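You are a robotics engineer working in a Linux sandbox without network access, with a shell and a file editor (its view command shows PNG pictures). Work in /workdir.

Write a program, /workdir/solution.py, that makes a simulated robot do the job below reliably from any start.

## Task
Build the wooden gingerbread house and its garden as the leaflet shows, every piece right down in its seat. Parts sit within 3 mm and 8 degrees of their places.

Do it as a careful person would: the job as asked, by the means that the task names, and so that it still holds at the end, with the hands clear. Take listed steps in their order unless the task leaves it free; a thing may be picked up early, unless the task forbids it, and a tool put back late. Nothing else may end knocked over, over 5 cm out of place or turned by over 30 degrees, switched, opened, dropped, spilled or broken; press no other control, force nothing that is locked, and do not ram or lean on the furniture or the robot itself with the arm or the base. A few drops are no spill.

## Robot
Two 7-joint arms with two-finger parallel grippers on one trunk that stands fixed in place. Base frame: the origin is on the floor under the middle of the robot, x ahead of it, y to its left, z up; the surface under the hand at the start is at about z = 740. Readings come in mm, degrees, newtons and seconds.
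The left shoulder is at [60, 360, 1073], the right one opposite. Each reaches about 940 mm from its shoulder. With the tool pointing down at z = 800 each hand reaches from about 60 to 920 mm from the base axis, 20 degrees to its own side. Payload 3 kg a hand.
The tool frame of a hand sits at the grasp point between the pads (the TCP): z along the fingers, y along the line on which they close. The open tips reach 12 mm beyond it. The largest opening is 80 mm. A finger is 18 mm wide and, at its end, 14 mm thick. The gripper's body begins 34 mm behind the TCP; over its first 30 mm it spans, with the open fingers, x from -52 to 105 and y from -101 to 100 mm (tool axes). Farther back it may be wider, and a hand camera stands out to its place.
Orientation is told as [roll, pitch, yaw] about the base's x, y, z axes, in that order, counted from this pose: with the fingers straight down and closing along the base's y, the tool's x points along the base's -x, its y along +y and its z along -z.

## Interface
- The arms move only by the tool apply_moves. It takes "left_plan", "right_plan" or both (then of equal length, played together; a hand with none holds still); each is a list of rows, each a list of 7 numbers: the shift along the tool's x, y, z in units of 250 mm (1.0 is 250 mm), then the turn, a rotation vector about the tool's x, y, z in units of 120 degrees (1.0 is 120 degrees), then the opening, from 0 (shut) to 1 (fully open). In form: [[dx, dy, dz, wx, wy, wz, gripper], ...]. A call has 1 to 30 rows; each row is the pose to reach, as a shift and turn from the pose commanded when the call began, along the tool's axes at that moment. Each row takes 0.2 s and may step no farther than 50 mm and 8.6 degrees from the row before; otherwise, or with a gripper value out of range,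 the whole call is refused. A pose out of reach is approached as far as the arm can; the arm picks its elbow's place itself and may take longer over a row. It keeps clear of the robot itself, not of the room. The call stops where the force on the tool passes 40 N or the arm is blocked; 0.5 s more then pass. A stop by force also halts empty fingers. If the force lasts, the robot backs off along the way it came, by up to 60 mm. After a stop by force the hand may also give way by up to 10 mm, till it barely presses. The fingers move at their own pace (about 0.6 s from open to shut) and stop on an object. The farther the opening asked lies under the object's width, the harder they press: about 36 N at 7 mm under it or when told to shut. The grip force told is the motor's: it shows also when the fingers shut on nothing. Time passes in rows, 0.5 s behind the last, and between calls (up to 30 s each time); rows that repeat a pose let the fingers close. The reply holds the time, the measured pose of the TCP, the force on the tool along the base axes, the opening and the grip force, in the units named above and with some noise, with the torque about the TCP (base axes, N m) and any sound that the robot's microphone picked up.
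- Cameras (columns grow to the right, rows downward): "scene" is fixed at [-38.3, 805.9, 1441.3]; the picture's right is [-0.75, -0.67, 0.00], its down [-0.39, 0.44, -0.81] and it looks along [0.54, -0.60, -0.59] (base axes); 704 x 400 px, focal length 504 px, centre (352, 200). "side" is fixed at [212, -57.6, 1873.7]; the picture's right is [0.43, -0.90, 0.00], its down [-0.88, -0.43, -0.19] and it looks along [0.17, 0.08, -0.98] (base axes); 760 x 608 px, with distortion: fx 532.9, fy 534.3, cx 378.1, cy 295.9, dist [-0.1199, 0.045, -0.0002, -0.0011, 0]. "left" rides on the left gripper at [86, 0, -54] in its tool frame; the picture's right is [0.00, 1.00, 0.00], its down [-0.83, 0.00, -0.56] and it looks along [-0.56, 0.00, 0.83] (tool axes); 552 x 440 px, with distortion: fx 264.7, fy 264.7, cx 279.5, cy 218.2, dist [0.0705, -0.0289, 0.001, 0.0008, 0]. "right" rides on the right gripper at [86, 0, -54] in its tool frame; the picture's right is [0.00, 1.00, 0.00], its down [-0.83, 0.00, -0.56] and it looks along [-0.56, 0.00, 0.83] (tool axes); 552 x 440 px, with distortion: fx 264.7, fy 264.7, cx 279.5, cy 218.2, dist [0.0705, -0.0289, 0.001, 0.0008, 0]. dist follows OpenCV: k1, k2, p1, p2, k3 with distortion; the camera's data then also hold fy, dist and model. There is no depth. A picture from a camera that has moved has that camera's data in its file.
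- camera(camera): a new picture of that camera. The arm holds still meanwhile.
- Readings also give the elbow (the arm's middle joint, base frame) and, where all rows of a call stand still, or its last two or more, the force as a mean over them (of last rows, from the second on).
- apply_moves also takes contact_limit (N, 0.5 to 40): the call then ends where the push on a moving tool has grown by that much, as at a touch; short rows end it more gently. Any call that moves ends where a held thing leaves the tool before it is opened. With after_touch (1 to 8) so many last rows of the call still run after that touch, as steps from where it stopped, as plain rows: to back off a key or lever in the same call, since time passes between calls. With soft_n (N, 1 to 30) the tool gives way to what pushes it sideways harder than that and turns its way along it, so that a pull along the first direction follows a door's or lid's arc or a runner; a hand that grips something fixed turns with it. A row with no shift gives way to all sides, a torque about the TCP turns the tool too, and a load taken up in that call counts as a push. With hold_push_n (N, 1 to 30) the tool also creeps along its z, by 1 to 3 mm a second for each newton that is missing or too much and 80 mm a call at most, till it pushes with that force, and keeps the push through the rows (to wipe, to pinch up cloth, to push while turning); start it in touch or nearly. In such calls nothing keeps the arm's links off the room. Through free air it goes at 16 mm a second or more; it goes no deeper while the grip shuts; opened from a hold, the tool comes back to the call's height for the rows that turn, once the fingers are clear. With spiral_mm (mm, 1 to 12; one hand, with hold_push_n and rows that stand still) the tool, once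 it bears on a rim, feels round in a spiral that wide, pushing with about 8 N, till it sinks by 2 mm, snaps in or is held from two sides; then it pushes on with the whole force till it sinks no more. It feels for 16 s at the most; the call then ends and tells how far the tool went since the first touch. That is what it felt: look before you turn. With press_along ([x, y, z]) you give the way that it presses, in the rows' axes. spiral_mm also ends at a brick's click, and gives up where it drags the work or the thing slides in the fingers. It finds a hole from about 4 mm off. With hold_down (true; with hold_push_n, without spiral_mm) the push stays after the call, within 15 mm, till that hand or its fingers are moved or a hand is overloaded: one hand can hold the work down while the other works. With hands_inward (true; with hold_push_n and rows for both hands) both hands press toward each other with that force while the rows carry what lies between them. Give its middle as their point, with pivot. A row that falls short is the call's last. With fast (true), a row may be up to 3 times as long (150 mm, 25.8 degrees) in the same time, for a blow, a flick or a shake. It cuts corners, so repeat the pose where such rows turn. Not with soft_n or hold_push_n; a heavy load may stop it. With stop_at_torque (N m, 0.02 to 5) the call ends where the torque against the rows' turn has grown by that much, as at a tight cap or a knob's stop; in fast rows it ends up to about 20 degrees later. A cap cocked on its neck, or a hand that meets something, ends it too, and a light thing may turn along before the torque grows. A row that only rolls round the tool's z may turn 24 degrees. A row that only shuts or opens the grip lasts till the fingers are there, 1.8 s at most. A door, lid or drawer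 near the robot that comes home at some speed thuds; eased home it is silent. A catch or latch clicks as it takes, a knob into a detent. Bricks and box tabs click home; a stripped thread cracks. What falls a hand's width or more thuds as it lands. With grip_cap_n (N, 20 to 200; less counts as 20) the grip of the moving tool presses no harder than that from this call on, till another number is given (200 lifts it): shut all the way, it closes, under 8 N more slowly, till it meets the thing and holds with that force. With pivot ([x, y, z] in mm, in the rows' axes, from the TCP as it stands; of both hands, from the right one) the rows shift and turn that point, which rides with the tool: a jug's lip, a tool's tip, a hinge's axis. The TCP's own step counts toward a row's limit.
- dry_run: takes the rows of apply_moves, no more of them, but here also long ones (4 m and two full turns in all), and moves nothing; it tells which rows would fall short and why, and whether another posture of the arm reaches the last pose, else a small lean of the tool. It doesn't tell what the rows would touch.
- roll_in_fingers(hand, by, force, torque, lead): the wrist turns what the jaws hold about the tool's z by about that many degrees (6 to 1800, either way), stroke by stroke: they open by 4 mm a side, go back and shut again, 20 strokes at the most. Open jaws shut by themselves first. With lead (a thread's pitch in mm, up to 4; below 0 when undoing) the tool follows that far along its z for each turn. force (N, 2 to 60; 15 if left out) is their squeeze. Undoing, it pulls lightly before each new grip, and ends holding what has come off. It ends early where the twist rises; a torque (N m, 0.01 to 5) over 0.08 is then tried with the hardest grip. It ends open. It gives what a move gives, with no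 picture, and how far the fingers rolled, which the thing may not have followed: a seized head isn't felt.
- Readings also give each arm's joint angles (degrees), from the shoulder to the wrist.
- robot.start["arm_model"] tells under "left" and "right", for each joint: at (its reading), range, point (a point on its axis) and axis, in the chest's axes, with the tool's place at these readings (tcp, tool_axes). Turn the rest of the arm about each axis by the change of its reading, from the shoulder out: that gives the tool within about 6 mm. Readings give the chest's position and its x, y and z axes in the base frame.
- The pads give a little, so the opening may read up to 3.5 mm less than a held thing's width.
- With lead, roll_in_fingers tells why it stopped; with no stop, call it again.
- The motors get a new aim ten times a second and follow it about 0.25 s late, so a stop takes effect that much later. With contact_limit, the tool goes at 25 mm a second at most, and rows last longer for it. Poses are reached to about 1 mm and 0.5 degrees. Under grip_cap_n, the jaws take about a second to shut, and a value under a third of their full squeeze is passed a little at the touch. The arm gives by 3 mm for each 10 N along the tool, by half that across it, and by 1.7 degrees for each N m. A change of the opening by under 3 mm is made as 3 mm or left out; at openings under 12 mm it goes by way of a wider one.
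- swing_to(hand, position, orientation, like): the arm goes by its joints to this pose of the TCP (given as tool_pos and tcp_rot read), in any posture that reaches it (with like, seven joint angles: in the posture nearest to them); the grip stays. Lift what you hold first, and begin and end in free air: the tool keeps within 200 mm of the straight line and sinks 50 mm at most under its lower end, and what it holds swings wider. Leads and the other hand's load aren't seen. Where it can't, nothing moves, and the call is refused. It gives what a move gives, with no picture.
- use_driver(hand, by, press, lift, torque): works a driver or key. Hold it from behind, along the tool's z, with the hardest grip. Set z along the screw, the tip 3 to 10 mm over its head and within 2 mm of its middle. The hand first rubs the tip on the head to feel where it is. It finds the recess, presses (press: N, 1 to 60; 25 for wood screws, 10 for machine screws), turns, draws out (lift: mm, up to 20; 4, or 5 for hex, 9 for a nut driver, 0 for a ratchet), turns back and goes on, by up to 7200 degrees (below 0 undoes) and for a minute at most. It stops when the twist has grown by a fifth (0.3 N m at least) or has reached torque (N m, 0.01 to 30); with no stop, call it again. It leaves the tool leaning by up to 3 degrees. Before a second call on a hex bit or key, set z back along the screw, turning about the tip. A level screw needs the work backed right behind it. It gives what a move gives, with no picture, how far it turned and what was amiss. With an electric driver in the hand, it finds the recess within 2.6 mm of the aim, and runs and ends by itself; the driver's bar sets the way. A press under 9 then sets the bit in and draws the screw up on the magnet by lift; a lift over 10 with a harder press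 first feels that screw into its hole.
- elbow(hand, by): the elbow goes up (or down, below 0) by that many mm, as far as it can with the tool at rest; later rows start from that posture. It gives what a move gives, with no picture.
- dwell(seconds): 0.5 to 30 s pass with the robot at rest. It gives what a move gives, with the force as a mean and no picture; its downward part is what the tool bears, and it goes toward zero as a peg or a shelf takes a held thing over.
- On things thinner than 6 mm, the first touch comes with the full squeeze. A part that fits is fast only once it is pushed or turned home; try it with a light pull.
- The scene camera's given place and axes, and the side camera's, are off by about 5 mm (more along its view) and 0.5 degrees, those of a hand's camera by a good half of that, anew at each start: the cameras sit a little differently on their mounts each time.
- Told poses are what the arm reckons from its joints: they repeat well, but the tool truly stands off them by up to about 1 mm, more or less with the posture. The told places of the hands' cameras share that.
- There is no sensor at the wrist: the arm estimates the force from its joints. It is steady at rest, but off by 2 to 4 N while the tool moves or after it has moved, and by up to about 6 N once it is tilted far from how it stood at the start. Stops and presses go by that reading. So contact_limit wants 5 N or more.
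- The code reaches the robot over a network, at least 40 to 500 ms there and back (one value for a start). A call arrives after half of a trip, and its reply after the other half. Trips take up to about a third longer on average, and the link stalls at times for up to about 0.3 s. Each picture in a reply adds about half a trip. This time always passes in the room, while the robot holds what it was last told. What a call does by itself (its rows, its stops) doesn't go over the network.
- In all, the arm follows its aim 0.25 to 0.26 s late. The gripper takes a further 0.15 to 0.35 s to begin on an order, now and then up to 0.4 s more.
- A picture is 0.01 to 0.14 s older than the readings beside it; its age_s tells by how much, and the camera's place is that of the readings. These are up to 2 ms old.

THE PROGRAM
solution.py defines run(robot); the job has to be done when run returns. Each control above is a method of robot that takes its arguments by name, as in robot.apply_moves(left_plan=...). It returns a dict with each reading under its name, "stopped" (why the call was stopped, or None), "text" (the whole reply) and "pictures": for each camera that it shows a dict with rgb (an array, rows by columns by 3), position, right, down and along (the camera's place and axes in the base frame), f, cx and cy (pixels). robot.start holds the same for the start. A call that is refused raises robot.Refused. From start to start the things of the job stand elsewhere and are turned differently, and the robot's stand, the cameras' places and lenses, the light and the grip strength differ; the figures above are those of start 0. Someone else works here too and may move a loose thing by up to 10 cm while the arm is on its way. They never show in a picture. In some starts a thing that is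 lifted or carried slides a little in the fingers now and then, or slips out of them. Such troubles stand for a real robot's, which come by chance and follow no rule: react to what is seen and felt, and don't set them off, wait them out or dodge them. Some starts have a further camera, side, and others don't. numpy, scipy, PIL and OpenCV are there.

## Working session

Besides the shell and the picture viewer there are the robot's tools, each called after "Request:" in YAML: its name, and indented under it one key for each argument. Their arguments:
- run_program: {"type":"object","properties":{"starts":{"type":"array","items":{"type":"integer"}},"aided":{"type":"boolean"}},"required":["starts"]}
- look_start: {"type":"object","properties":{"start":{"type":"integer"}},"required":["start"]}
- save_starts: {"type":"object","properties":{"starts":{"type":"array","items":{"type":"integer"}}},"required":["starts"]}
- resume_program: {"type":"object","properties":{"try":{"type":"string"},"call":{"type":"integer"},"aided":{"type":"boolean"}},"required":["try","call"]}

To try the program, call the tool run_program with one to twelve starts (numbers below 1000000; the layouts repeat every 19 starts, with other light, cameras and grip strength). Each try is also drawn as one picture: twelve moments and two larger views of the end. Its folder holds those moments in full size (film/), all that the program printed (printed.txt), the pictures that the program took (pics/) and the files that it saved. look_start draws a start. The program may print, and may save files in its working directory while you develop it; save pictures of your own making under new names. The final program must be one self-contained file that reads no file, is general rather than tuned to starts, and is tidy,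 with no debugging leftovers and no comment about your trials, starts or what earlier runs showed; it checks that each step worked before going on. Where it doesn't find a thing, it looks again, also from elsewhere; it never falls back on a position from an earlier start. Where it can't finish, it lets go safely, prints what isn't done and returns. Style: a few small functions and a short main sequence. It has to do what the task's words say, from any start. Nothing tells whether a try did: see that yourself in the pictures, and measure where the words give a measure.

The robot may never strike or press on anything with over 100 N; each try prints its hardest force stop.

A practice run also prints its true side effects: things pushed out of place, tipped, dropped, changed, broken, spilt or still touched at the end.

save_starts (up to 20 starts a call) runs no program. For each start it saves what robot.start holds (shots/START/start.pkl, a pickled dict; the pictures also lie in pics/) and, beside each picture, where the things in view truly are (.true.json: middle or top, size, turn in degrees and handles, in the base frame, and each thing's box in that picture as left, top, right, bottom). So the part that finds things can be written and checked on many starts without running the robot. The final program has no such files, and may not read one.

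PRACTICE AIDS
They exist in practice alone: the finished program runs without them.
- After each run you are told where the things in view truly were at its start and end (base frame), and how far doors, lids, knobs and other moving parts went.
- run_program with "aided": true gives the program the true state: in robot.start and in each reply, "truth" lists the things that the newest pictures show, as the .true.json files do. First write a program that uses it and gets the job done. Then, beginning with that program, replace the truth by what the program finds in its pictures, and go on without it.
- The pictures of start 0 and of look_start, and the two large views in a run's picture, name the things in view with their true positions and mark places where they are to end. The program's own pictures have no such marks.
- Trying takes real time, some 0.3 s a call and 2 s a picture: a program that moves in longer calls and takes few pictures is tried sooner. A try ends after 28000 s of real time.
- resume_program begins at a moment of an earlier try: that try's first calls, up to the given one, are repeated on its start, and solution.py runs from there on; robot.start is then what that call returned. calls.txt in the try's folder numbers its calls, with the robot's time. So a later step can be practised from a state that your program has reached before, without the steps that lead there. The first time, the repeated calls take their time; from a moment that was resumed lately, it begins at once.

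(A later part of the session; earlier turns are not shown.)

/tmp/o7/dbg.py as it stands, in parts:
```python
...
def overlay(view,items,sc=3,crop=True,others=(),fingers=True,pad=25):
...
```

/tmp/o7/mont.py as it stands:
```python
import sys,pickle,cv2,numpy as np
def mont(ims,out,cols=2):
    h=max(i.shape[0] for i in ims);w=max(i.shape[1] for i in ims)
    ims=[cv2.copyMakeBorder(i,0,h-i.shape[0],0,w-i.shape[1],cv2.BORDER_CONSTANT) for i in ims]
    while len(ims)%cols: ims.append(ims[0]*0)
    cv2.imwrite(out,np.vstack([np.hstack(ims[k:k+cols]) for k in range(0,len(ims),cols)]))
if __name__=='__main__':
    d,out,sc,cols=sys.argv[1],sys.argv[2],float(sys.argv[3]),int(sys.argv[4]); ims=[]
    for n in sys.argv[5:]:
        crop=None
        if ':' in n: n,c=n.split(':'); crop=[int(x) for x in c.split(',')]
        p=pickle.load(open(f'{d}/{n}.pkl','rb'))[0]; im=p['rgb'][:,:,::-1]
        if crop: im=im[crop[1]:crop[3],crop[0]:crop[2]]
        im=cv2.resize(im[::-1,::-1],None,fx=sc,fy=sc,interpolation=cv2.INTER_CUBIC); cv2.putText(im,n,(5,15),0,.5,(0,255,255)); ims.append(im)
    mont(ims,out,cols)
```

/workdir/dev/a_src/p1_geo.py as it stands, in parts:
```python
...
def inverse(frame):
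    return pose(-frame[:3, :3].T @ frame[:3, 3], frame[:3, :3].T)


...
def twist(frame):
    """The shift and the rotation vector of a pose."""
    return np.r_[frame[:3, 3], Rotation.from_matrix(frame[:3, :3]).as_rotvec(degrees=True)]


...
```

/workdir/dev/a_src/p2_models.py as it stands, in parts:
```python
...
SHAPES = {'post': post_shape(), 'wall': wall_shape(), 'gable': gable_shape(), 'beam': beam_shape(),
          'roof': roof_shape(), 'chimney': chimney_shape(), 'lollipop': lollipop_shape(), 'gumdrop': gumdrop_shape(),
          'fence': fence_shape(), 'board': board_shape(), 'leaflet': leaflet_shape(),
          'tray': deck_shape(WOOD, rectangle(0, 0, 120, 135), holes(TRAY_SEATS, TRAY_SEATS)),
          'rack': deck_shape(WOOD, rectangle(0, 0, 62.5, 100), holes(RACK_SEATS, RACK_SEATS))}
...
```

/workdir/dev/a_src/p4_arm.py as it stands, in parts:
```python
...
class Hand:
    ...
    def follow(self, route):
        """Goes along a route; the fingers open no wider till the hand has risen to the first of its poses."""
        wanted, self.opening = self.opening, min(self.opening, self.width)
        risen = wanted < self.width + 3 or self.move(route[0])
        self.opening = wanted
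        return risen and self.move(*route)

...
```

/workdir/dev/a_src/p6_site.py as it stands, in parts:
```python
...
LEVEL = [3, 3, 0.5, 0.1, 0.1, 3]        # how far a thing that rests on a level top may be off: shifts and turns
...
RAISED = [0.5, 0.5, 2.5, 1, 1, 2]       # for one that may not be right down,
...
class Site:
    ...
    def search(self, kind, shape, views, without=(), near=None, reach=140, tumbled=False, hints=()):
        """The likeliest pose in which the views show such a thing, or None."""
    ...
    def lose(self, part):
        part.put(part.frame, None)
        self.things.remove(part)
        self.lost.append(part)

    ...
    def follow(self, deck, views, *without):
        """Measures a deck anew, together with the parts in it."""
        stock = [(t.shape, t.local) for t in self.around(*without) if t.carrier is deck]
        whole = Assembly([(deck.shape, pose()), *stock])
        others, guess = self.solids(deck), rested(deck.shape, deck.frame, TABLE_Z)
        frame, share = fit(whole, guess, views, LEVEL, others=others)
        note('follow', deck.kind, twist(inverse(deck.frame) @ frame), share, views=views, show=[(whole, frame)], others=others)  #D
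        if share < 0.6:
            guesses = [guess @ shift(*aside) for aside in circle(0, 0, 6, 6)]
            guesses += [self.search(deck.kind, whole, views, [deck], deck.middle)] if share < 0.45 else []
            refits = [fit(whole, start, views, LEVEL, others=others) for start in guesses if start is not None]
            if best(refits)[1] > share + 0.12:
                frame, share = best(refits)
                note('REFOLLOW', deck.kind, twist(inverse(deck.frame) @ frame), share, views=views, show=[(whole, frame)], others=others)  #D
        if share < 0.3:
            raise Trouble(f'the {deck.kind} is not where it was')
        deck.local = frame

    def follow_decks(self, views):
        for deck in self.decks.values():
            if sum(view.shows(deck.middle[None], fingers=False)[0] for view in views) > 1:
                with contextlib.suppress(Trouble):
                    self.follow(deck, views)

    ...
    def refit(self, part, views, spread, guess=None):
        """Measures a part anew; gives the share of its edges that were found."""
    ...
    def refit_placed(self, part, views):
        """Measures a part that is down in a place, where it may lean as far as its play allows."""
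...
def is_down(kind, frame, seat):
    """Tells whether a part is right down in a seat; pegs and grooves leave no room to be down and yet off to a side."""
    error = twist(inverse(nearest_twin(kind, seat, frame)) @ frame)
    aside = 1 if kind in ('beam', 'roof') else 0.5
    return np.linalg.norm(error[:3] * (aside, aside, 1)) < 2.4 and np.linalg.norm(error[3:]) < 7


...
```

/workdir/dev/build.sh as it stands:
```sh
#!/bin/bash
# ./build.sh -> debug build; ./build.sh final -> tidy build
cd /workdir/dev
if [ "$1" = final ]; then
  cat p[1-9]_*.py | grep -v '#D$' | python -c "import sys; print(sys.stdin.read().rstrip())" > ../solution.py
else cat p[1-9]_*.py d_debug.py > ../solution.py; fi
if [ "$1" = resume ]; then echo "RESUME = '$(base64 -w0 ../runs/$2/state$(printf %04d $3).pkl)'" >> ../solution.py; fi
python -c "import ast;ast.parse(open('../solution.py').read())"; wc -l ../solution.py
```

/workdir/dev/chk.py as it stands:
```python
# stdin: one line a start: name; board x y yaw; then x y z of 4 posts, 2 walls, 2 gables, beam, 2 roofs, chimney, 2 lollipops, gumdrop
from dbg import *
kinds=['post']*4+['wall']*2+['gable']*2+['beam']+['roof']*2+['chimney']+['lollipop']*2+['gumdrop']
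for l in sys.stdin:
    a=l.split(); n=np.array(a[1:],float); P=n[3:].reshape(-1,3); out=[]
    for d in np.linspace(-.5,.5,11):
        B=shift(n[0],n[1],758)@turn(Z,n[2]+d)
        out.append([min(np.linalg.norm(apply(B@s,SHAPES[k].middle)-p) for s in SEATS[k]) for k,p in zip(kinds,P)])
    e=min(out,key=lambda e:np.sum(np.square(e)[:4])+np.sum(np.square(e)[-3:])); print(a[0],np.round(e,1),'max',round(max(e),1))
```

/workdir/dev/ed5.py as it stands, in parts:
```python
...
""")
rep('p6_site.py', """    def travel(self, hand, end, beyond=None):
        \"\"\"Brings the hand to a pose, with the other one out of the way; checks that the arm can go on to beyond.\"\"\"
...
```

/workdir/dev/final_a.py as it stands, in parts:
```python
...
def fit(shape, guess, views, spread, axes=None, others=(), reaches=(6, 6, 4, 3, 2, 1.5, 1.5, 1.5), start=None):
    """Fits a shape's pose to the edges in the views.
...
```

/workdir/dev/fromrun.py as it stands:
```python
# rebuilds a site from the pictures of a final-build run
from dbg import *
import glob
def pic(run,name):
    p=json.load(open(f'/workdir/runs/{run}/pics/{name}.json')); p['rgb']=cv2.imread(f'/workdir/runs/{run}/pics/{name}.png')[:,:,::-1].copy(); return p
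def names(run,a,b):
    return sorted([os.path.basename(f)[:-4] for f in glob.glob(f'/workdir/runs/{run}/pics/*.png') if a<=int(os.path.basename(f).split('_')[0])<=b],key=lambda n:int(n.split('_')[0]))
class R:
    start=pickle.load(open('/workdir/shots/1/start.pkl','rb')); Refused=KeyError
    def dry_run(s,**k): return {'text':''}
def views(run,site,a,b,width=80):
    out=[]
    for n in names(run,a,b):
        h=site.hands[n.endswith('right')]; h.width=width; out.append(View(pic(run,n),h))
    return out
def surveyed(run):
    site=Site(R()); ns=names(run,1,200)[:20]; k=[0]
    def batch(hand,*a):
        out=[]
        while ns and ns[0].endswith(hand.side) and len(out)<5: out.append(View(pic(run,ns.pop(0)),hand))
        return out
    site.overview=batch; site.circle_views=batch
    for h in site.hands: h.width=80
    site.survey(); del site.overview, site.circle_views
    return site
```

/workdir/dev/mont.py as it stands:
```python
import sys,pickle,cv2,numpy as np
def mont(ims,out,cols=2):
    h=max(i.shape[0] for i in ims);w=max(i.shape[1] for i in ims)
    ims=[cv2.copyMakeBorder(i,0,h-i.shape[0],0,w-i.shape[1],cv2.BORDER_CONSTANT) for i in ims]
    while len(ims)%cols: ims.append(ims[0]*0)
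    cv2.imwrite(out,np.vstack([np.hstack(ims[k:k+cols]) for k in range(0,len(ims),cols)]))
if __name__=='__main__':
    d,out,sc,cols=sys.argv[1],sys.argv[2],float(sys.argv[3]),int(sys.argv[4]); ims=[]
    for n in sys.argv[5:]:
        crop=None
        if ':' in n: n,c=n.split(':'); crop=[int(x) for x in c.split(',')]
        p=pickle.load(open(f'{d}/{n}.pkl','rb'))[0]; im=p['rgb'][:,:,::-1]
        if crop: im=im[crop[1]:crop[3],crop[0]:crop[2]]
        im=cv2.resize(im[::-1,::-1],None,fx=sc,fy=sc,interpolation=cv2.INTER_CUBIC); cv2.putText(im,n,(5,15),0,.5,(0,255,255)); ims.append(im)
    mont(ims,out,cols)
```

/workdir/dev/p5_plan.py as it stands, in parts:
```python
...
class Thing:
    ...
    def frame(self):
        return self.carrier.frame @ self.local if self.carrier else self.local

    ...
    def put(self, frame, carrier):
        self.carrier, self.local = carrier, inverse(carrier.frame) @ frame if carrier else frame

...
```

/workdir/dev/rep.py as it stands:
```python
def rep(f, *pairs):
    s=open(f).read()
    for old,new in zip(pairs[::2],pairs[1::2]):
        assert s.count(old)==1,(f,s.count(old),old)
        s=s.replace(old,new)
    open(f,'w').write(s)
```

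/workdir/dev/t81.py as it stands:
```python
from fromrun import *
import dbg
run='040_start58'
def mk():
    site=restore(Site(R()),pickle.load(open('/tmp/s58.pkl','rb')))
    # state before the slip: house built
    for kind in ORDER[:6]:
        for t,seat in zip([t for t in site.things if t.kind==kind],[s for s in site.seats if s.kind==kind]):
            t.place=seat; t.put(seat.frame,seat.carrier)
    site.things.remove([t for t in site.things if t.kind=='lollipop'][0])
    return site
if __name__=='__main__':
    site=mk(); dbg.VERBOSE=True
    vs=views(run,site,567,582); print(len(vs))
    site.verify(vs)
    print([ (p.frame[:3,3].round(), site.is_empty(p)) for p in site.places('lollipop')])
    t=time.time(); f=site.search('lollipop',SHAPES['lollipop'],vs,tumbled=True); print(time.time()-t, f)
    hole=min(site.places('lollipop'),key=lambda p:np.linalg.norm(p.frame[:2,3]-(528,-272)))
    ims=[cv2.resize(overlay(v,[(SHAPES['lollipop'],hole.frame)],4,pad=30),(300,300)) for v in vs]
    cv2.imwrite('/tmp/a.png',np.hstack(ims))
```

```bash
cd /workdir/dev; cat > t86.py <<'E'
from t81 import *
import dbg as D
site=mk(); S=SHAPES['lollipop']
def note(*a,**k):
    if a[0]=='search': print('   ',*a[1:2],[(x[0].tolist(),float(x[1]),float(x[2])) for x in a[2]])
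    else: print(*a)
D.note=note
part=[t for t in site.things if t.kind=='lollipop'][0]; place=min([s for s in site.seats if s.kind=='lollipop'],key=lambda s:abs(s.frame[0,3]-778))
part.place=place; part.put(place.frame,place.carrier)
v0=views(run,site,1078,1078,18); site.follow(place.carrier,v0,part); print(site.refit(part,v0,RAISED))
vs=v0+views(run,site,1082,1097); site.follow(place.carrier,vs,part); print(site.refit(part,vs,RAISED,place.frame),is_down('lollipop',part.frame,place.frame),twist(inverse(place.frame)@part.frame))
ims=[cv2.resize(overlay(v,[(S,part.frame)],4,pad=30),(260,260)) for v in vs]
print(site.refit_placed(part,vs),twist(inverse(place.frame)@part.frame))
ims2=[cv2.resize(overlay(v,[(S,part.frame)],4,pad=30),(260,260)) for v in vs]
cv2.imwrite('/tmp/a.png',np.vstack([np.hstack(ims),np.hstack(ims2)]))
site.lose(part)
for a,b in ((1103,1119),(1272,1287)):
    vs=views(run,site,a,b); site.follow_decks(vs); f=site.search('lollipop',S,vs,tumbled=True,near=place.middle)
site.things.append(part)
for kind in ('lollipop','chimney','fence'): site.search(kind,SHAPES[kind],vs,tumbled=True,near=site.decks['board'].middle,reach=170)
E
time OMP_NUM_THREADS=1 python t86.py
```

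```text
follow board [ 0.73 -0.51 -0.39  0.03 -0.12 -0.08] 0.7784729
refit lollipop [-0.01  0.27  0.24  0.06  0.18  0.13] 0.80973136
0.80973136
follow board [-0.4  -0.01  0.02  0.27  0.25 -0.29] 0.75433403
refit lollipop [-0.23 -0.07  0.51 -0.07 -0.03  1.08] 0.85590166
0.85590166 True [-0.24  0.2   0.75 -0.01  0.15  1.21]
refit lollipop [ 0.03  0.03 -0.15  0.02 -0.03  0.02] 0.8622351
0.8622351 [-0.21  0.23  0.6   0.01  0.12  1.24]
follow rack [-1.59  0.47 -0.54 -0.04  0.08  0.02] 0.8286003
follow board [-0.34 -0.29  0.09  0.13  0.12  0.06] 0.68260646
    lollipop [([778.0, 97.0, 792.0], 1.0, 0.6), ([778.0, 97.0, 792.0], 1.0, 0.59), ([775.0, 97.0, 792.0], 0.99, 0.54), ([775.0, 97.0, 794.0], 1.0, 0.49)]
follow tray [-6.24  0.63  0.6  -0.15 -0.06 -0.85] 0.34464192
    tray [([520.0, -280.0, 767.0], 1.0, 0.83), ([520.0, -280.0, 767.0], 1.0, 0.83), ([428.0, -258.0, 767.0], 1.0, 0.49), ([520.0, -280.0, 767.0], 1.0, 0.48)]
REFOLLOW tray [  7.56 -42.49   1.24  -0.16   0.09  89.1 ] 0.6808797
follow board [ 0.39  0.49  0.36  0.16  0.03 -0.07] 0.7722003
    lollipop [([778.0, 96.0, 792.0], 1.0, 0.67), ([778.0, 96.0, 792.0], 1.0, 0.63), ([778.0, 96.0, 792.0], 1.0, 0.62), ([776.0, 96.0, 792.0], 1.0, 0.59)]
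    lollipop [([693.0, 67.0, 763.0], 0.0, 0.0), ([700.0, 67.0, 763.0], -0.0, 0.0), ([702.0, 67.0, 763.0], -0.0, 0.0), ([645.0, 68.0, 763.0], -0.0, -0.0)]
    chimney [([675.0, 54.0, 781.0], 1.0, 0.04), ([679.0, 52.0, 769.0], 0.07, 0.03), ([677.0, 53.0, 781.0], -1.0, 0.0), ([675.0, 56.0, 781.0], -1.0, 0.0)]
    fence [([672.0, 40.0, 761.0], 0.0, 0.04), ([679.0, 39.0, 761.0], -0.0, 0.02), ([687.0, 35.0, 761.0], -0.0, 0.02), ([687.0, 32.0, 761.0], -0.0, 0.01)]
real	0m39.226s
user	0m37.956s
sys	0m0.907s
```

View /tmp/a.png

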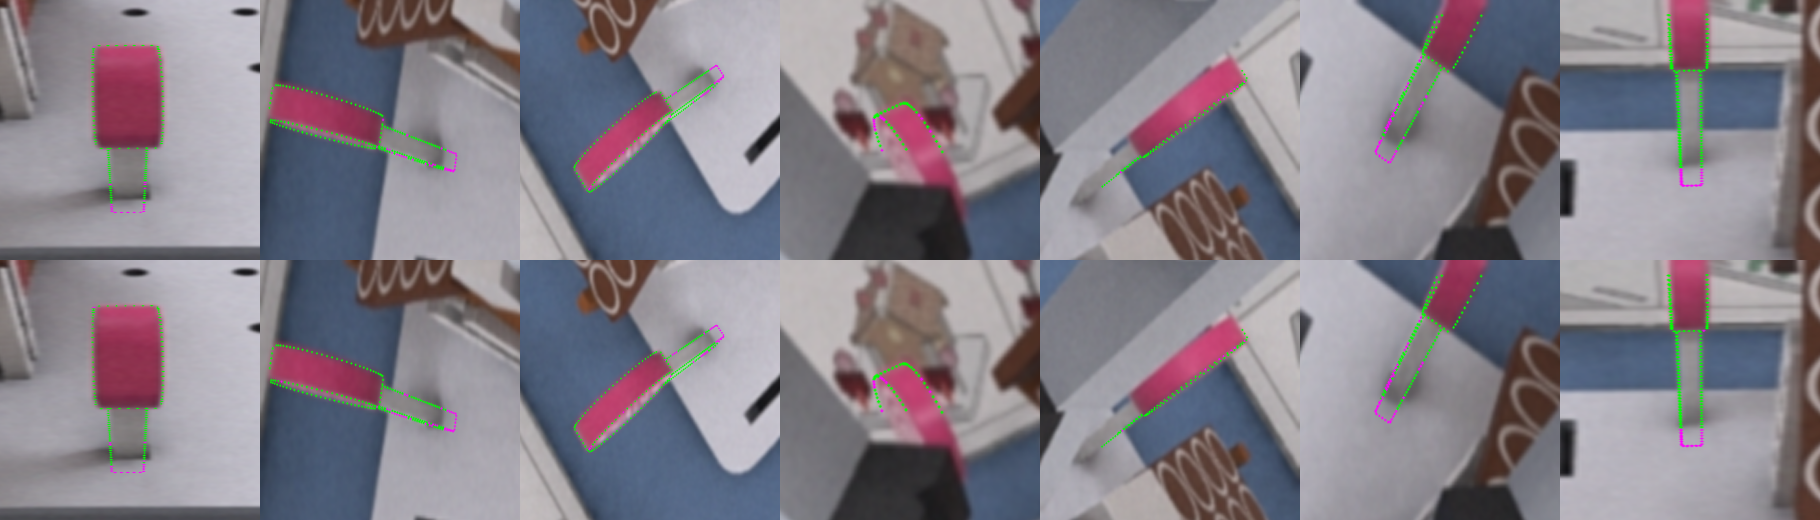

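```bash
cd /workdir; grep -H REFOLLOW runs/0[123]*/log.txt | cut -c1-150 | tail -30
```

```text
runs/024_start11/log.txt:383s c59 p18 REFOLLOW rack [-0.07  3.46 -0.32  0.03 -0.06 -0.11] 0.64  #23
runs/024_start11/log.txt:497s c113 p33 REFOLLOW rack [-1.33  7.26 -0.11 -0.31  0.01  4.07] 0.68  #42
```

```bash
cd /workdir/dev; cat > e91.py <<'E'
from rep import rep
rep('p6_site.py',"""            refits = [fit(whole, start, views, LEVEL, others=others) for start in guesses if start is not None]
""","""            refits = [fit(whole, start, views, LEVEL, others=others) for start in guesses
                      if start is not None and start[:3, 0] @ guess[:3, 0] > 0.7]
""")
E
python e91.py; ./build.sh final; cp ../solution.py final_b.py; diff final_a.py final_b.py; awk 'length>120' final_b.py | head; python -m pyflakes final_b.py 2>&1 | head -3
```

```text
2290 ../solution.py
226c226
< WHITE, WOOD, BROWN, ICED, RED, PINK, GREEN, BLACK = range(8)
---
> WHITE, WOOD, BROWN, ICED, RED, PINK, CERISE, GREEN, BLACK = range(9)
229c229
<     (1.1, -0.27, 0.32), (0.7, 0.0, 0.3), (-0.55, -0.55, 0.32)])
---
>     (1.1, -0.19, 0.32), (0.7, 0.0, 0.3), (0.98, 0.14, 0.26), (-0.55, -0.55, 0.32)])
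281c281,283
<     return Shape([(PINK, disc), (WHITE, box(3.5, 3.5, (0, 46))), (WHITE, peg(3.5, 3.5, 12))], step=1.5)
---
>     shape = Shape([(PINK, disc), (WHITE, box(3.5, 3.5, (0, 46))), (WHITE, peg(3.5, 3.5, 12))], step=1.5)
>     shape.colours[(shape.colours == PINK) & (np.abs(shape.normals[:, 1]) < 0.5)] = CERISE       # the rim has no swirl
>     return shape
928c930
<         self.misses = 0             # of a part: how often the fingers failed to get it
---
>         self.misses = 0             # how often the fingers failed to get this part, or a part to enter this place
1249c1251
<     return [place for place in site.stores if place.kind == kind and site.is_empty(place)]
---
>     return [place for place in site.stores if place.kind == kind and site.is_empty(place) and not place.misses]
1721c1723,1724
<             refits = [fit(whole, start, views, LEVEL, others=others) for start in guesses if start is not None]
---
>             refits = [fit(whole, start, views, LEVEL, others=others) for start in guesses
>                       if start is not None and start[:3, 0] @ guess[:3, 0] > 0.7]
2063a2067
>         place.misses += 1
python3.13: No module named pyflakes
```

Request:
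run_program:
  starts: [58,69,92,74]

```text
start 58: the program ran to its end; ended at 1354 s after 981 calls; force stops 0; side effects: none; picture: runs/041_start58/film.png
truly, at the start (base frame, mm): snowy base board middle [673.0, 49.0, 749.0], turned -179.0 degrees; grooved corner post middle [603.0, -188.0, 787.0], turned -94.0 degrees; grooved corner post middle [600.0, -247.0, 787.0], turned -94.0 degrees; grooved corner post middle [596.0, -307.0, 787.0], turned -94.0 degrees; grooved corner post middle [592.0, -367.0, 787.0], turned -94.0 degrees; window wall middle [621.0, 364.0, 788.0], turned -107.0 degrees; window wall middle [668.0, 350.0, 788.0], turned -107.0 degrees; door gable middle [716.0, 335.0, 809.0], turned -107.0 degrees; door gable middle [764.0, 321.0, 809.0], turned -107.0 degrees; white ridge beam middle [471.0, 16.0, 753.0], turned -178.0 degrees; roof panel middle [469.0, 281.0, 756.0], turned -156.0 degrees; roof panel middle [486.0, 442.0, 756.0], turned 160.0 degrees; red chimney middle [428.0, -23.0, 763.0], turned 139.0 degrees; wooden lollipop middle [671.0, -232.0, 791.0], turned -94.0 degrees; wooden lollipop middle [665.0, -332.0, 791.0], turned -94.0 degrees; wooden gumdrop middle [430.0, 143.0, 756.0], turned 87.0 degrees
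truly, at the end (base frame, mm): snowy base board middle [673.0, 49.0, 749.0], turned -179.0 degrees; grooved corner post middle [730.0, -30.0, 787.0], turned 91.0 degrees; grooved corner post middle [620.0, -32.0, 787.0], turned -88.0 degrees; grooved corner post middle [728.0, 60.0, 787.0], turned 91.0 degrees; grooved corner post middle [618.0, 58.0, 787.0], turned 90.0 degrees; door gable middle [675.0, -31.0, 822.0], turned -179.0 degrees; door gable middle [673.0, 59.0, 822.0], turned -178.0 degrees; white ridge beam middle [674.0, 14.0, 883.0], turned -178.0 degrees; roof panel middle [624.0, 13.0, 868.0], turned -178.0 degrees; roof panel middle [723.0, 16.0, 868.0], turned -178.0 degrees; red chimney middle [674.0, 14.0, 908.0], turned -179.0 degrees; wooden lollipop middle [780.0, 96.0, 791.0], turned -179.0 degrees; wooden lollipop middle [566.0, 92.0, 791.0], turned -179.0 degrees; wooden gumdrop middle [698.0, 133.0, 762.0], turned 4.0 degrees; wooden gumdrop middle [644.0, 131.0, 762.0], turned -137.0 degrees; wooden gumdrop middle [645.0, 95.0, 762.0], turned 45.0 degrees
Trouble: the fence slipped out of the fingers.
Trouble: the fence is not where it was.
Trouble: the fence is not where it was.
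The house and its garden are built.

start 69: the program ran to its end; ended at 1167 s after 832 calls; force stops 0; side effects: none; picture: runs/041_start69/film.png
truly, at the start (base frame, mm): snowy base board middle [553.0, 68.0, 749.0], turned -90.0 degrees; grooved corner post middle [615.0, -113.0, 787.0], turned -91.0 degrees; grooved corner post middle [614.0, -173.0, 787.0], turned -91.0 degrees; grooved corner post middle [613.0, -233.0, 787.0], turned -91.0 degrees; grooved corner post middle [612.0, -293.0, 787.0], turned -91.0 degrees; window wall middle [571.0, 336.0, 788.0], turned -98.0 degrees; window wall middle [620.0, 330.0, 788.0], turned -98.0 degrees; door gable middle [670.0, 323.0, 809.0], turned -98.0 degrees; door gable middle [719.0, 317.0, 809.0], turned -98.0 degrees; white ridge beam middle [393.0, -159.0, 753.0], turned 17.0 degrees; roof panel middle [429.0, 337.0, 756.0], turned -61.0 degrees; roof panel middle [576.0, 579.0, 756.0], turned -52.0 degrees; red chimney middle [558.0, -400.0, 763.0], turned 7.0 degrees; wooden lollipop middle [685.0, -154.0, 791.0], turned -91.0 degrees; wooden lollipop middle [683.0, -254.0, 791.0], turned -91.0 degrees; wooden gumdrop middle [719.0, 39.0, 756.0], turned 95.0 degrees
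truly, at the end (base frame, mm): snowy base board middle [553.0, 68.0, 749.0], turned -90.0 degrees; grooved corner post middle [633.0, 123.0, 787.0], turned -90.0 degrees; grooved corner post middle [633.0, 13.0, 787.0], turned -91.0 degrees; grooved corner post middle [543.0, 122.0, 787.0], turned 179.0 degrees; grooved corner post middle [543.0, 13.0, 787.0], turned -91.0 degrees; window wall middle [589.0, 122.0, 801.0], turned -180.0 degrees; window wall middle [589.0, 13.0, 801.0], turned -180.0 degrees; door gable middle [633.0, 67.0, 822.0], turned -90.0 degrees; door gable middle [543.0, 68.0, 822.0], turned -90.0 degrees; white ridge beam middle [588.0, 67.0, 883.0], turned -90.0 degrees; roof panel middle [588.0, 18.0, 868.0], turned -90.0 degrees; roof panel middle [589.0, 117.0, 868.0], turned -90.0 degrees; red chimney middle [589.0, 67.0, 908.0], turned -90.0 degrees; wooden lollipop middle [509.0, 174.0, 791.0], turned -90.0 degrees; wooden lollipop middle [508.0, -38.0, 791.0], turned -90.0 degrees; wooden gumdrop middle [470.0, 95.0, 762.0], turned -39.0 degrees
Trouble: the right arm has no room to go on.
Trouble: the right arm has no room to go on.
The house and its garden are built.

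start 92: the program ran to its end; ended at 1514 s after 1043 calls; force stops 0; side effects: none; picture: runs/041_start92/film.png
truly, at the start (base frame, mm): snowy base board middle [507.0, -19.0, 749.0], turned -89.0 degrees; grooved corner post middle [467.0, -266.0, 787.0], turned -86.0 degrees; grooved corner post middle [471.0, -326.0, 787.0], turned -86.0 degrees; grooved corner post middle [475.0, -386.0, 787.0], turned -86.0 degrees; grooved corner post middle [480.0, -445.0, 787.0], turned -86.0 degrees; window wall middle [479.0, 228.0, 788.0], turned -88.0 degrees; window wall middle [529.0, 230.0, 788.0], turned -88.0 degrees; door gable middle [579.0, 232.0, 809.0], turned -88.0 degrees; door gable middle [629.0, 234.0, 809.0], turned -88.0 degrees; white ridge beam middle [366.0, -21.0, 753.0], turned 7.0 degrees; roof panel middle [364.0, 195.0, 756.0], turned -5.0 degrees; roof panel middle [340.0, 339.0, 756.0], turned 9.0 degrees; red chimney middle [670.0, -343.0, 763.0], turned 52.0 degrees; wooden lollipop middle [540.0, -301.0, 791.0], turned -86.0 degrees; wooden lollipop middle [547.0, -401.0, 791.0], turned -86.0 degrees; wooden gumdrop middle [292.0, -159.0, 756.0], turned 4.0 degrees
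truly, at the end (base frame, mm): snowy base board middle [507.0, -19.0, 749.0], turned -89.0 degrees; grooved corner post middle [587.0, 37.0, 787.0], turned 91.0 degrees; grooved corner post middle [498.0, -74.0, 787.0], turned 1.0 degrees; grooved corner post middle [589.0, -73.0, 787.0], turned -89.0 degrees; grooved corner post middle [497.0, 36.0, 787.0], turned 91.0 degrees; window wall middle [542.0, 37.0, 801.0], turned 1.0 degrees; window wall middle [544.0, -73.0, 801.0], turned -179.0 degrees; door gable middle [587.0, -17.0, 822.0], turned -89.0 degrees; door gable middle [497.0, -19.0, 822.0], turned -89.0 degrees; white ridge beam middle [543.0, -18.0, 883.0], turned 91.0 degrees; roof panel middle [541.0, 32.0, 868.0], turned -89.0 degrees; roof panel middle [543.0, -67.0, 868.0], turned 91.0 degrees; red chimney middle [542.0, -18.0, 908.0], turned -179.0 degrees; wooden lollipop middle [461.0, 88.0, 791.0], turned -89.0 degrees; wooden lollipop middle [464.0, -126.0, 791.0], turned -88.0 degrees; wooden gumdrop middle [460.0, 7.0, 762.0], turned 55.0 degrees
Trouble: the post slipped out of the fingers.
Trouble: the lollipop slipped out of the fingers.
Trouble: the lollipop slipped out of the fingers.
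The house and its garden are built.

start 74: the program ran to its end; ended at 1303 s after 882 calls; force stops 0; side effects: none; picture: runs/041_start74/film.png
truly, at the start (base frame, mm): snowy base board middle [648.0, -4.0, 749.0], turned 174.0 degrees; grooved corner post middle [653.0, -183.0, 787.0], turned -83.0 degrees; grooved corner post middle [660.0, -243.0, 787.0], turned -83.0 degrees; grooved corner post middle [668.0, -302.0, 787.0], turned -83.0 degrees; grooved corner post middle [675.0, -362.0, 787.0], turned -83.0 degrees; window wall middle [644.0, 289.0, 788.0], turned -89.0 degrees; window wall middle [694.0, 290.0, 788.0], turned -89.0 degrees; door gable middle [744.0, 291.0, 809.0], turned -89.0 degrees; door gable middle [794.0, 292.0, 809.0], turned -89.0 degrees; white ridge beam middle [455.0, -50.0, 753.0], turned 22.0 degrees; roof panel middle [508.0, 235.0, 756.0], turned 23.0 degrees; roof panel middle [598.0, 427.0, 756.0], turned 104.0 degrees; red chimney middle [782.0, -158.0, 751.0], turned 66.0 degrees; wooden lollipop middle [727.0, -214.0, 791.0], turned -83.0 degrees; wooden lollipop middle [740.0, -313.0, 791.0], turned -83.0 degrees; wooden gumdrop middle [449.0, -255.0, 756.0], turned 31.0 degrees
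truly, at the end (base frame, mm): snowy base board middle [648.0, -4.0, 749.0], turned 174.0 degrees; grooved corner post middle [694.0, -89.0, 787.0], turned 174.0 degrees; grooved corner post middle [584.0, -78.0, 787.0], turned 84.0 degrees; grooved corner post middle [703.0, 0.0, 787.0], turned 173.0 degrees; grooved corner post middle [594.0, 12.0, 787.0], turned 84.0 degrees; window wall middle [698.0, -45.0, 801.0], turned 84.0 degrees; window wall middle [589.0, -32.0, 801.0], turned 84.0 degrees; door gable middle [639.0, -84.0, 822.0], turned 174.0 degrees; door gable middle [649.0, 7.0, 822.0], turned 174.0 degrees; white ridge beam middle [644.0, -38.0, 883.0], turned -6.0 degrees; roof panel middle [693.0, -43.0, 868.0], turned -6.0 degrees; roof panel middle [595.0, -34.0, 868.0], turned 174.0 degrees; red chimney middle [644.0, -38.0, 908.0], turned -97.0 degrees; wooden lollipop middle [758.0, 30.0, 791.0], turned -6.0 degrees; wooden lollipop middle [547.0, 53.0, 791.0], turned -6.0 degrees; wooden gumdrop middle [626.0, 46.0, 762.0], turned -63.0 degrees
Trouble: the chimney slipped out of the fingers.
The house and its garden are built.
```

```bash
cd /workdir/dev; export OMP_NUM_THREADS=1; python chk.py <<'E'
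69 553 68 -90 633 123 787 633 13 787 543 122 787 543 13 787 589 122 801 589 13 801 633 67 822 543 68 822 588 67 883 588 18 868 589 117 868 589 67 908 509 174 791 508 -38 791 470 95 762
92 507 -19 -89 587 37 787 498 -74 787 589 -73 787 497 36 787 542 37 801 544 -73 801 587 -17 822 497 -19 822 543 -18 883 541 32 868 543 -67 868 542 -18 908 461 88 791 464 -126 791 460 7 762
74 648 -4 174 694 -89 787 584 -78 787 703 0 787 594 12 787 698 -45 801 589 -32 801 639 -84 822 649 7 822 644 -38 883 693 -43 868 595 -34 868 644 -38 908 758 30 791 547 53 791 626 46 762
58(walls-not-listed) 673 49 -179 730 -30 787 620 -32 787 728 60 787 618 58 787 729 15 801 619 13 801 675 -31 822 673 59 822 674 14 883 624 13 868 723 16 868 674 14 908 780 96 791 566 92 791 698 133 762
E
python fin3.py 041_start58 673 49 -179 041_start69 553 68 -90 041_start92 507 -19 -89 041_start74 648 -4 174; cp /tmp/m.png /tmp/m3.png;  python fin2.py 041_start58 673 49 -179 041_start69 553 68 -90 041_start92 507 -19 -89 041_start74 648 -4 174 >/dev/null
```

```text
69 [0.2 0.2 1.  0.1 1.3 1.1 0.9 0.3 1.6 1.7 1.4 1.9 1.  0.5 0.2] max 1.9
92 [0.7 0.3 1.3 0.7 0.9 1.4 1.1 0.3 1.7 2.3 1.  1.4 1.7 1.  0.5] max 2.3
74 [0.5 0.8 0.8 0.4 0.9 1.  0.6 1.1 1.5 1.5 1.4 1.5 0.9 1.1 0.4] max 1.5
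58(walls-not-listed) [0.5 0.5 0.2 0.2 0.3 0.3 0.5 0.3 1.3 1.5 1.6 1.3 1.9 0.5 0.6] max 1.9
041_start58 9 [-0.7  0.1 -0.1] 1° 0.80 | [-0.5 -0.2 -0.6] 0° 0.86 | [-0.3 -0.2 -0.3] 1° 0.83 | [-0.3 -0.2  0.1] 1° 0.86 | [-0.1 -0.1  1.4] 1° 0.70 | [-0.1 -0.3 -0.3] 1° 0.72 |
041_start69 10 [-0.2  0.3 -0.2] 1° 0.94 | [-0.1  0.2 -0.6] 1° 0.94 | [ 0.2 -0.1 -0.4] 1° 0.96 | [ 0.2  0.2 -0.7] 1° 0.96 | [ 0.  -0.5 -0.7] 1° 0.75 | [-0.2 -0.2 -1.7] 0° 0.73 |
041_start92 10 [0.2 0.3 0.1] 1° 0.93 | [ 0.2  0.6 -0.3] 0° 0.93 | [-0.1  0.   0.1] 1° 0.95 | [ 0.1 -0.1 -0.6] 1° 0.95 | [-0.1  0.2 -1.4] 1° 0.73 | [-0.1  0.1 -0.1] 0° 0.74 |
041_start74 9 [-0.4  0.4  0.3] 0° 0.91 | [-0.2  0.5 -0.4] 0° 0.90 | [-0.3 -0.1 -0.1] 1° 0.96 | [-0.3 -0.4 -0.5] 1° 0.97 | [-0.3 -0.1 -0.2] 1° 0.79 | [-0.4 -0.5  0.1] 1° 0.78 |
```

View /tmp/m.png

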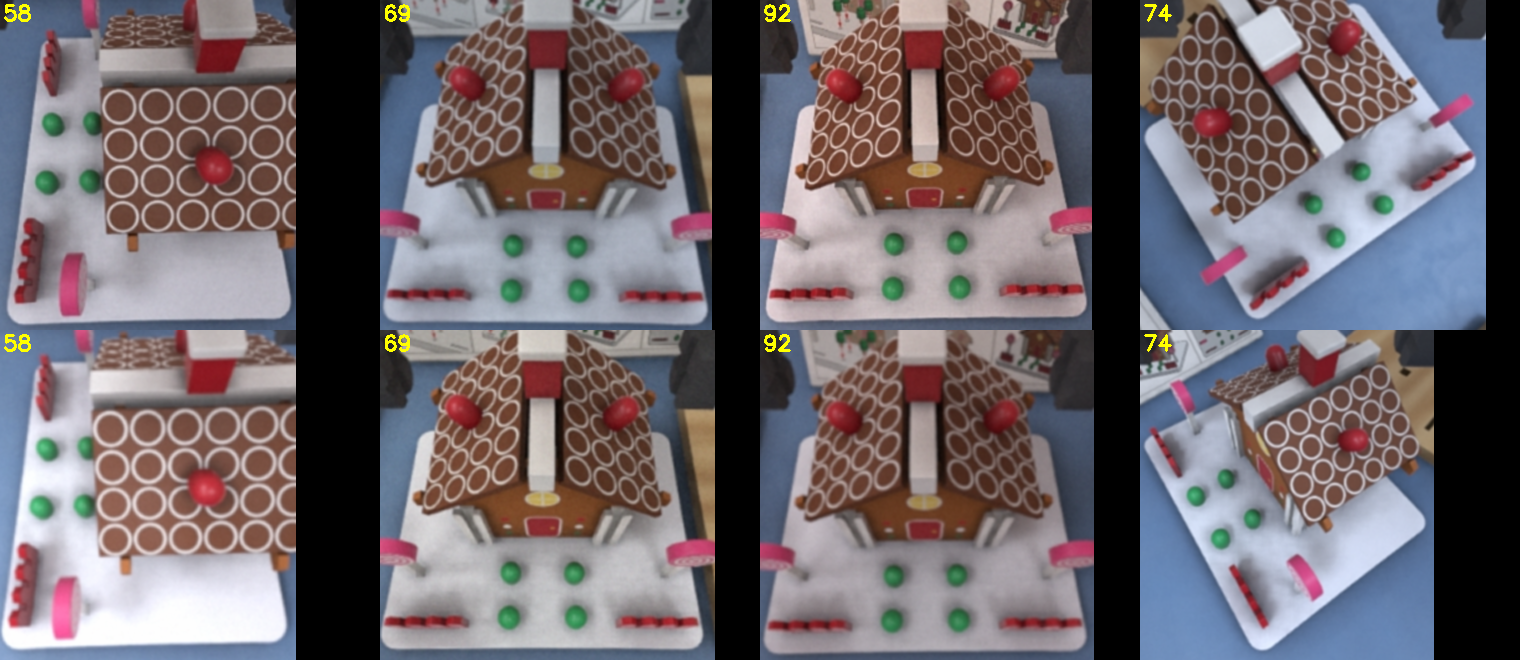

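View /tmp/m3.png

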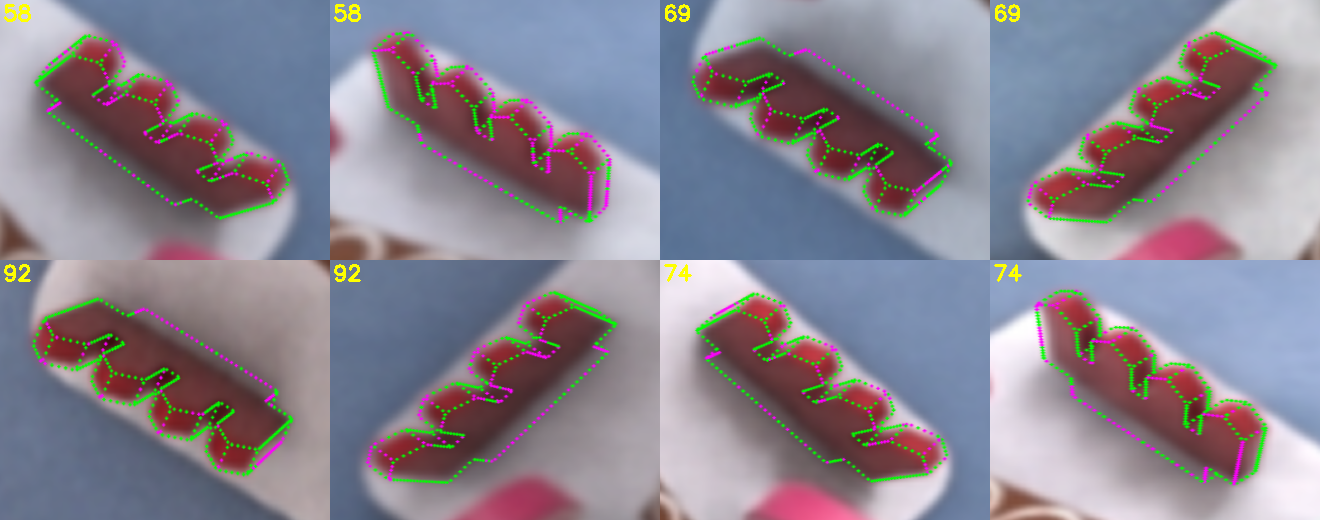

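Request:
run_program:
  starts: [62,63,64,65]

```text
start 62: the program ran to its end; ended at 1137 s after 810 calls; force stops 0; side effects: none; picture: runs/042_start62/film.png
truly, at the start (base frame, mm): snowy base board middle [525.0, 136.0, 749.0], turned 12.0 degrees; grooved corner post middle [478.0, -63.0, 787.0], turned -88.0 degrees; grooved corner post middle [479.0, -123.0, 787.0], turned -88.0 degrees; grooved corner post middle [481.0, -183.0, 787.0], turned -88.0 degrees; grooved corner post middle [483.0, -243.0, 787.0], turned -88.0 degrees; window wall middle [488.0, 409.0, 788.0], turned -98.0 degrees; window wall middle [538.0, 402.0, 788.0], turned -98.0 degrees; door gable middle [587.0, 395.0, 809.0], turned -98.0 degrees; door gable middle [637.0, 387.0, 809.0], turned -98.0 degrees; white ridge beam middle [285.0, 156.0, 753.0], turned 174.0 degrees; roof panel middle [313.0, 303.0, 756.0], turned 0.0 degrees; roof panel middle [441.0, 617.0, 756.0], turned -39.0 degrees; red chimney middle [449.0, -367.0, 763.0], turned 35.0 degrees; wooden lollipop middle [549.0, -101.0, 791.0], turned -88.0 degrees; wooden lollipop middle [552.0, -201.0, 791.0], turned -88.0 degrees; wooden gumdrop middle [617.0, -79.0, 756.0], turned -1.0 degrees
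truly, at the end (base frame, mm): snowy base board middle [525.0, 136.0, 749.0], turned 12.0 degrees; grooved corner post middle [455.0, 203.0, 787.0], turned -78.0 degrees; grooved corner post middle [563.0, 226.0, 787.0], turned -168.0 degrees; grooved corner post middle [473.0, 115.0, 787.0], turned -78.0 degrees; grooved corner post middle [581.0, 137.0, 787.0], turned -168.0 degrees; window wall middle [464.0, 160.0, 801.0], turned 102.0 degrees; window wall middle [572.0, 182.0, 801.0], turned -78.0 degrees; door gable middle [508.0, 214.0, 822.0], turned -168.0 degrees; door gable middle [526.0, 126.0, 822.0], turned -168.0 degrees; white ridge beam middle [517.0, 171.0, 883.0], turned -169.0 degrees; roof panel middle [566.0, 180.0, 868.0], turned -168.0 degrees; roof panel middle [469.0, 160.0, 868.0], turned 12.0 degrees; red chimney middle [517.0, 171.0, 908.0], turned -79.0 degrees; wooden lollipop middle [430.0, 71.0, 791.0], turned 12.0 degrees; wooden lollipop middle [638.0, 114.0, 791.0], turned -168.0 degrees; wooden gumdrop middle [568.0, 60.0, 762.0], turned -48.0 degrees
The house and its garden are built.

start 63: the program ran to its end; ended at 1271 s after 819 calls; force stops 0; side effects: none; picture: runs/042_start63/film.png
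truly, at the start (base frame, mm): snowy base board middle [535.0, -92.0, 749.0], turned -88.0 degrees; grooved corner post middle [548.0, -275.0, 787.0], turned -90.0 degrees; grooved corner post middle [548.0, -335.0, 787.0], turned -90.0 degrees; grooved corner post middle [548.0, -395.0, 787.0], turned -90.0 degrees; grooved corner post middle [548.0, -455.0, 787.0], turned -90.0 degrees; window wall middle [515.0, 162.0, 788.0], turned -77.0 degrees; window wall middle [564.0, 173.0, 788.0], turned -77.0 degrees; door gable middle [613.0, 185.0, 809.0], turned -77.0 degrees; door gable middle [661.0, 196.0, 809.0], turned -77.0 degrees; white ridge beam middle [378.0, -166.0, 753.0], turned -155.0 degrees; roof panel middle [376.0, 140.0, 756.0], turned -90.0 degrees; roof panel middle [518.0, 386.0, 756.0], turned -135.0 degrees; red chimney middle [706.0, -87.0, 763.0], turned -50.0 degrees; wooden lollipop middle [618.0, -315.0, 791.0], turned -90.0 degrees; wooden lollipop middle [618.0, -415.0, 791.0], turned -90.0 degrees; wooden gumdrop middle [469.0, -526.0, 756.0], turned 8.0 degrees
truly, at the end (base frame, mm): snowy base board middle [535.0, -92.0, 749.0], turned -88.0 degrees; grooved corner post middle [614.0, -35.0, 787.0], turned 92.0 degrees; grooved corner post middle [617.0, -145.0, 787.0], turned -179.0 degrees; grooved corner post middle [524.0, -37.0, 787.0], turned 91.0 degrees; grooved corner post middle [527.0, -147.0, 787.0], turned -180.0 degrees; window wall middle [569.0, -36.0, 801.0], turned 2.0 degrees; window wall middle [572.0, -147.0, 801.0], turned 2.0 degrees; door gable middle [616.0, -90.0, 822.0], turned -88.0 degrees; door gable middle [525.0, -92.0, 822.0], turned -88.0 degrees; white ridge beam middle [572.0, -91.0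, 883.0], turned -89.0 degrees; roof panel middle [571.0, -141.0, 868.0], turned -89.0 degrees; roof panel middle [570.0, -42.0, 868.0], turned -89.0 degrees; red chimney middle [571.0, -91.0, 908.0], turned 91.0 degrees; wooden lollipop middle [487.0, 12.0, 791.0], turned 92.0 degrees; wooden lollipop middle [493.0, -199.0, 791.0], turned 92.0 degrees; wooden gumdrop middle [451.0, -67.0, 762.0], turned 0.0 degrees
The house and its garden are built.

start 64: the program ran to its end; ended at 1602 s after 1006 calls; force stops 0; side effects: none; picture: runs/042_start64/film.png
truly, at the start (base frame, mm): snowy base board middle [677.0, -24.0, 749.0], turned -92.0 degrees; grooved corner post middle [638.0, -271.0, 787.0], turned -93.0 degrees; grooved corner post middle [635.0, -331.0, 787.0], turned -93.0 degrees; grooved corner post middle [631.0, -391.0, 787.0], turned -93.0 degrees; grooved corner post middle [628.0, -451.0, 787.0], turned -93.0 degrees; window wall middle [595.0, 263.0, 788.0], turned -93.0 degrees; window wall middle [645.0, 261.0, 788.0], turned -93.0 degrees; door gable middle [695.0, 258.0, 809.0], turned -93.0 degrees; door gable middle [745.0, 256.0, 809.0], turned -93.0 degrees; white ridge beam middle [428.0, -231.0, 753.0], turned 179.0 degrees; roof panel middle [473.0, 228.0, 756.0], turned -103.0 degrees; roof panel middle [553.0, 420.0, 756.0], turned 144.0 degrees; red chimney middle [508.0, -8.0, 763.0], turned -180.0 degrees; wooden lollipop middle [706.0, -316.0, 791.0], turned -93.0 degrees; wooden lollipop middle [700.0, -415.0, 791.0], turned -93.0 degrees; wooden gumdrop middle [856.0, -403.0, 756.0], turned 72.0 degrees
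truly, at the end (base frame, mm): snowy base board middle [677.0, -24.0, 749.0], turned -92.0 degrees; grooved corner post middle [759.0, 28.0, 787.0], turned 89.0 degrees; grooved corner post middle [756.0, -81.0, 787.0], turned 87.0 degrees; grooved corner post middle [669.0, 32.0, 787.0], turned 88.0 degrees; grooved corner post middle [666.0, -78.0, 787.0], turned 177.0 degrees; window wall middle [714.0, 30.0, 801.0], turned -2.0 degrees; window wall middle [710.0, -80.0, 801.0], turned -2.0 degrees; door gable middle [758.0, -26.0, 822.0], turned -92.0 degrees; door gable middle [667.0, -23.0, 822.0], turned -92.0 degrees; white ridge beam middle [714.0, -25.0, 883.0], turned -92.0 degrees; roof panel middle [712.0, -74.0, 868.0], turned -92.0 degrees; roof panel middle [715.0, 25.0, 868.0], turned -92.0 degrees; red chimney middle [714.0, -25.0, 908.0], turned 178.0 degrees; wooden lollipop middle [636.0, 84.0, 791.0], turned 88.0 degrees; wooden lollipop middle [629.0, -128.0, 791.0], turned 88.0 degrees; wooden gumdrop middle [595.0, 6.0, 762.0], turned 26.0 degrees
Trouble: the wall slipped out of the fingers.
Trouble: the gumdrop is not where it was.
Trouble: the right arm has no room to go on.
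Trouble: the right arm has no room to go on.
Trouble: the gumdrop slipped out of the fingers.
The house and its garden are built.

start 65: the program ran to its end; ended at 1091 s after 802 calls; force stops 0; side effects: none; picture: runs/042_start65/film.png
truly, at the start (base frame, mm): snowy base board middle [601.0, 31.0, 749.0], turned -89.0 degrees; grooved corner post middle [631.0, -239.0, 787.0], turned -108.0 degrees; grooved corner post middle [612.0, -296.0, 787.0], turned -108.0 degrees; grooved corner post middle [593.0, -353.0, 787.0], turned -108.0 degrees; grooved corner post middle [574.0, -410.0, 787.0], turned -108.0 degrees; window wall middle [606.0, 339.0, 788.0], turned -94.0 degrees; window wall middle [656.0, 336.0, 788.0], turned -94.0 degrees; door gable middle [706.0, 332.0, 809.0], turned -94.0 degrees; door gable middle [756.0, 329.0, 809.0], turned -94.0 degrees; white ridge beam middle [409.0, 37.0, 753.0], turned -167.0 degrees; roof panel middle [465.0, 261.0, 756.0], turned 153.0 degrees; roof panel middle [501.0, 490.0, 756.0], turned -127.0 degrees; red chimney middle [624.0, -503.0, 751.0], turned -87.0 degrees; wooden lollipop middle [685.0, -299.0, 791.0], turned -108.0 degrees; wooden lollipop middle [653.0, -394.0, 791.0], turned -108.0 degrees; wooden gumdrop middle [443.0, -105.0, 756.0], turned -150.0 degrees
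truly, at the end (base frame, mm): snowy base board middle [601.0, 31.0, 749.0], turned -89.0 degrees; grooved corner post middle [680.0, 87.0, 787.0], turned -179.0 degrees; grooved corner post middle [682.0, -23.0, 787.0], turned -89.0 degrees; grooved corner post middle [590.0, 86.0, 787.0], turned -89.0 degrees; grooved corner post middle [592.0, -24.0, 787.0], turned -179.0 degrees; window wall middle [635.0, 86.0, 801.0], turned -179.0 degrees; window wall middle [637.0, -24.0, 801.0], turned 1.0 degrees; door gable middle [681.0, 32.0, 822.0], turned -89.0 degrees; door gable middle [591.0, 30.0, 822.0], turned 91.0 degrees; white ridge beam middle [635.0, 31.0, 883.0], turned -89.0 degrees; roof panel middle [636.0, -18.0, 868.0], turned -89.0 degrees; roof panel middle [636.0, 81.0, 868.0], turned 91.0 degrees; red chimney middle [635.0, 31.0, 908.0], turned 90.0 degrees; wooden lollipop middle [554.0, 136.0, 791.0], turned -89.0 degrees; wooden lollipop middle [557.0, -76.0, 791.0], turned -89.0 degrees; wooden gumdrop middle [554.0, 57.0, 762.0], turned -130.0 degrees
The house and its garden are built.
```

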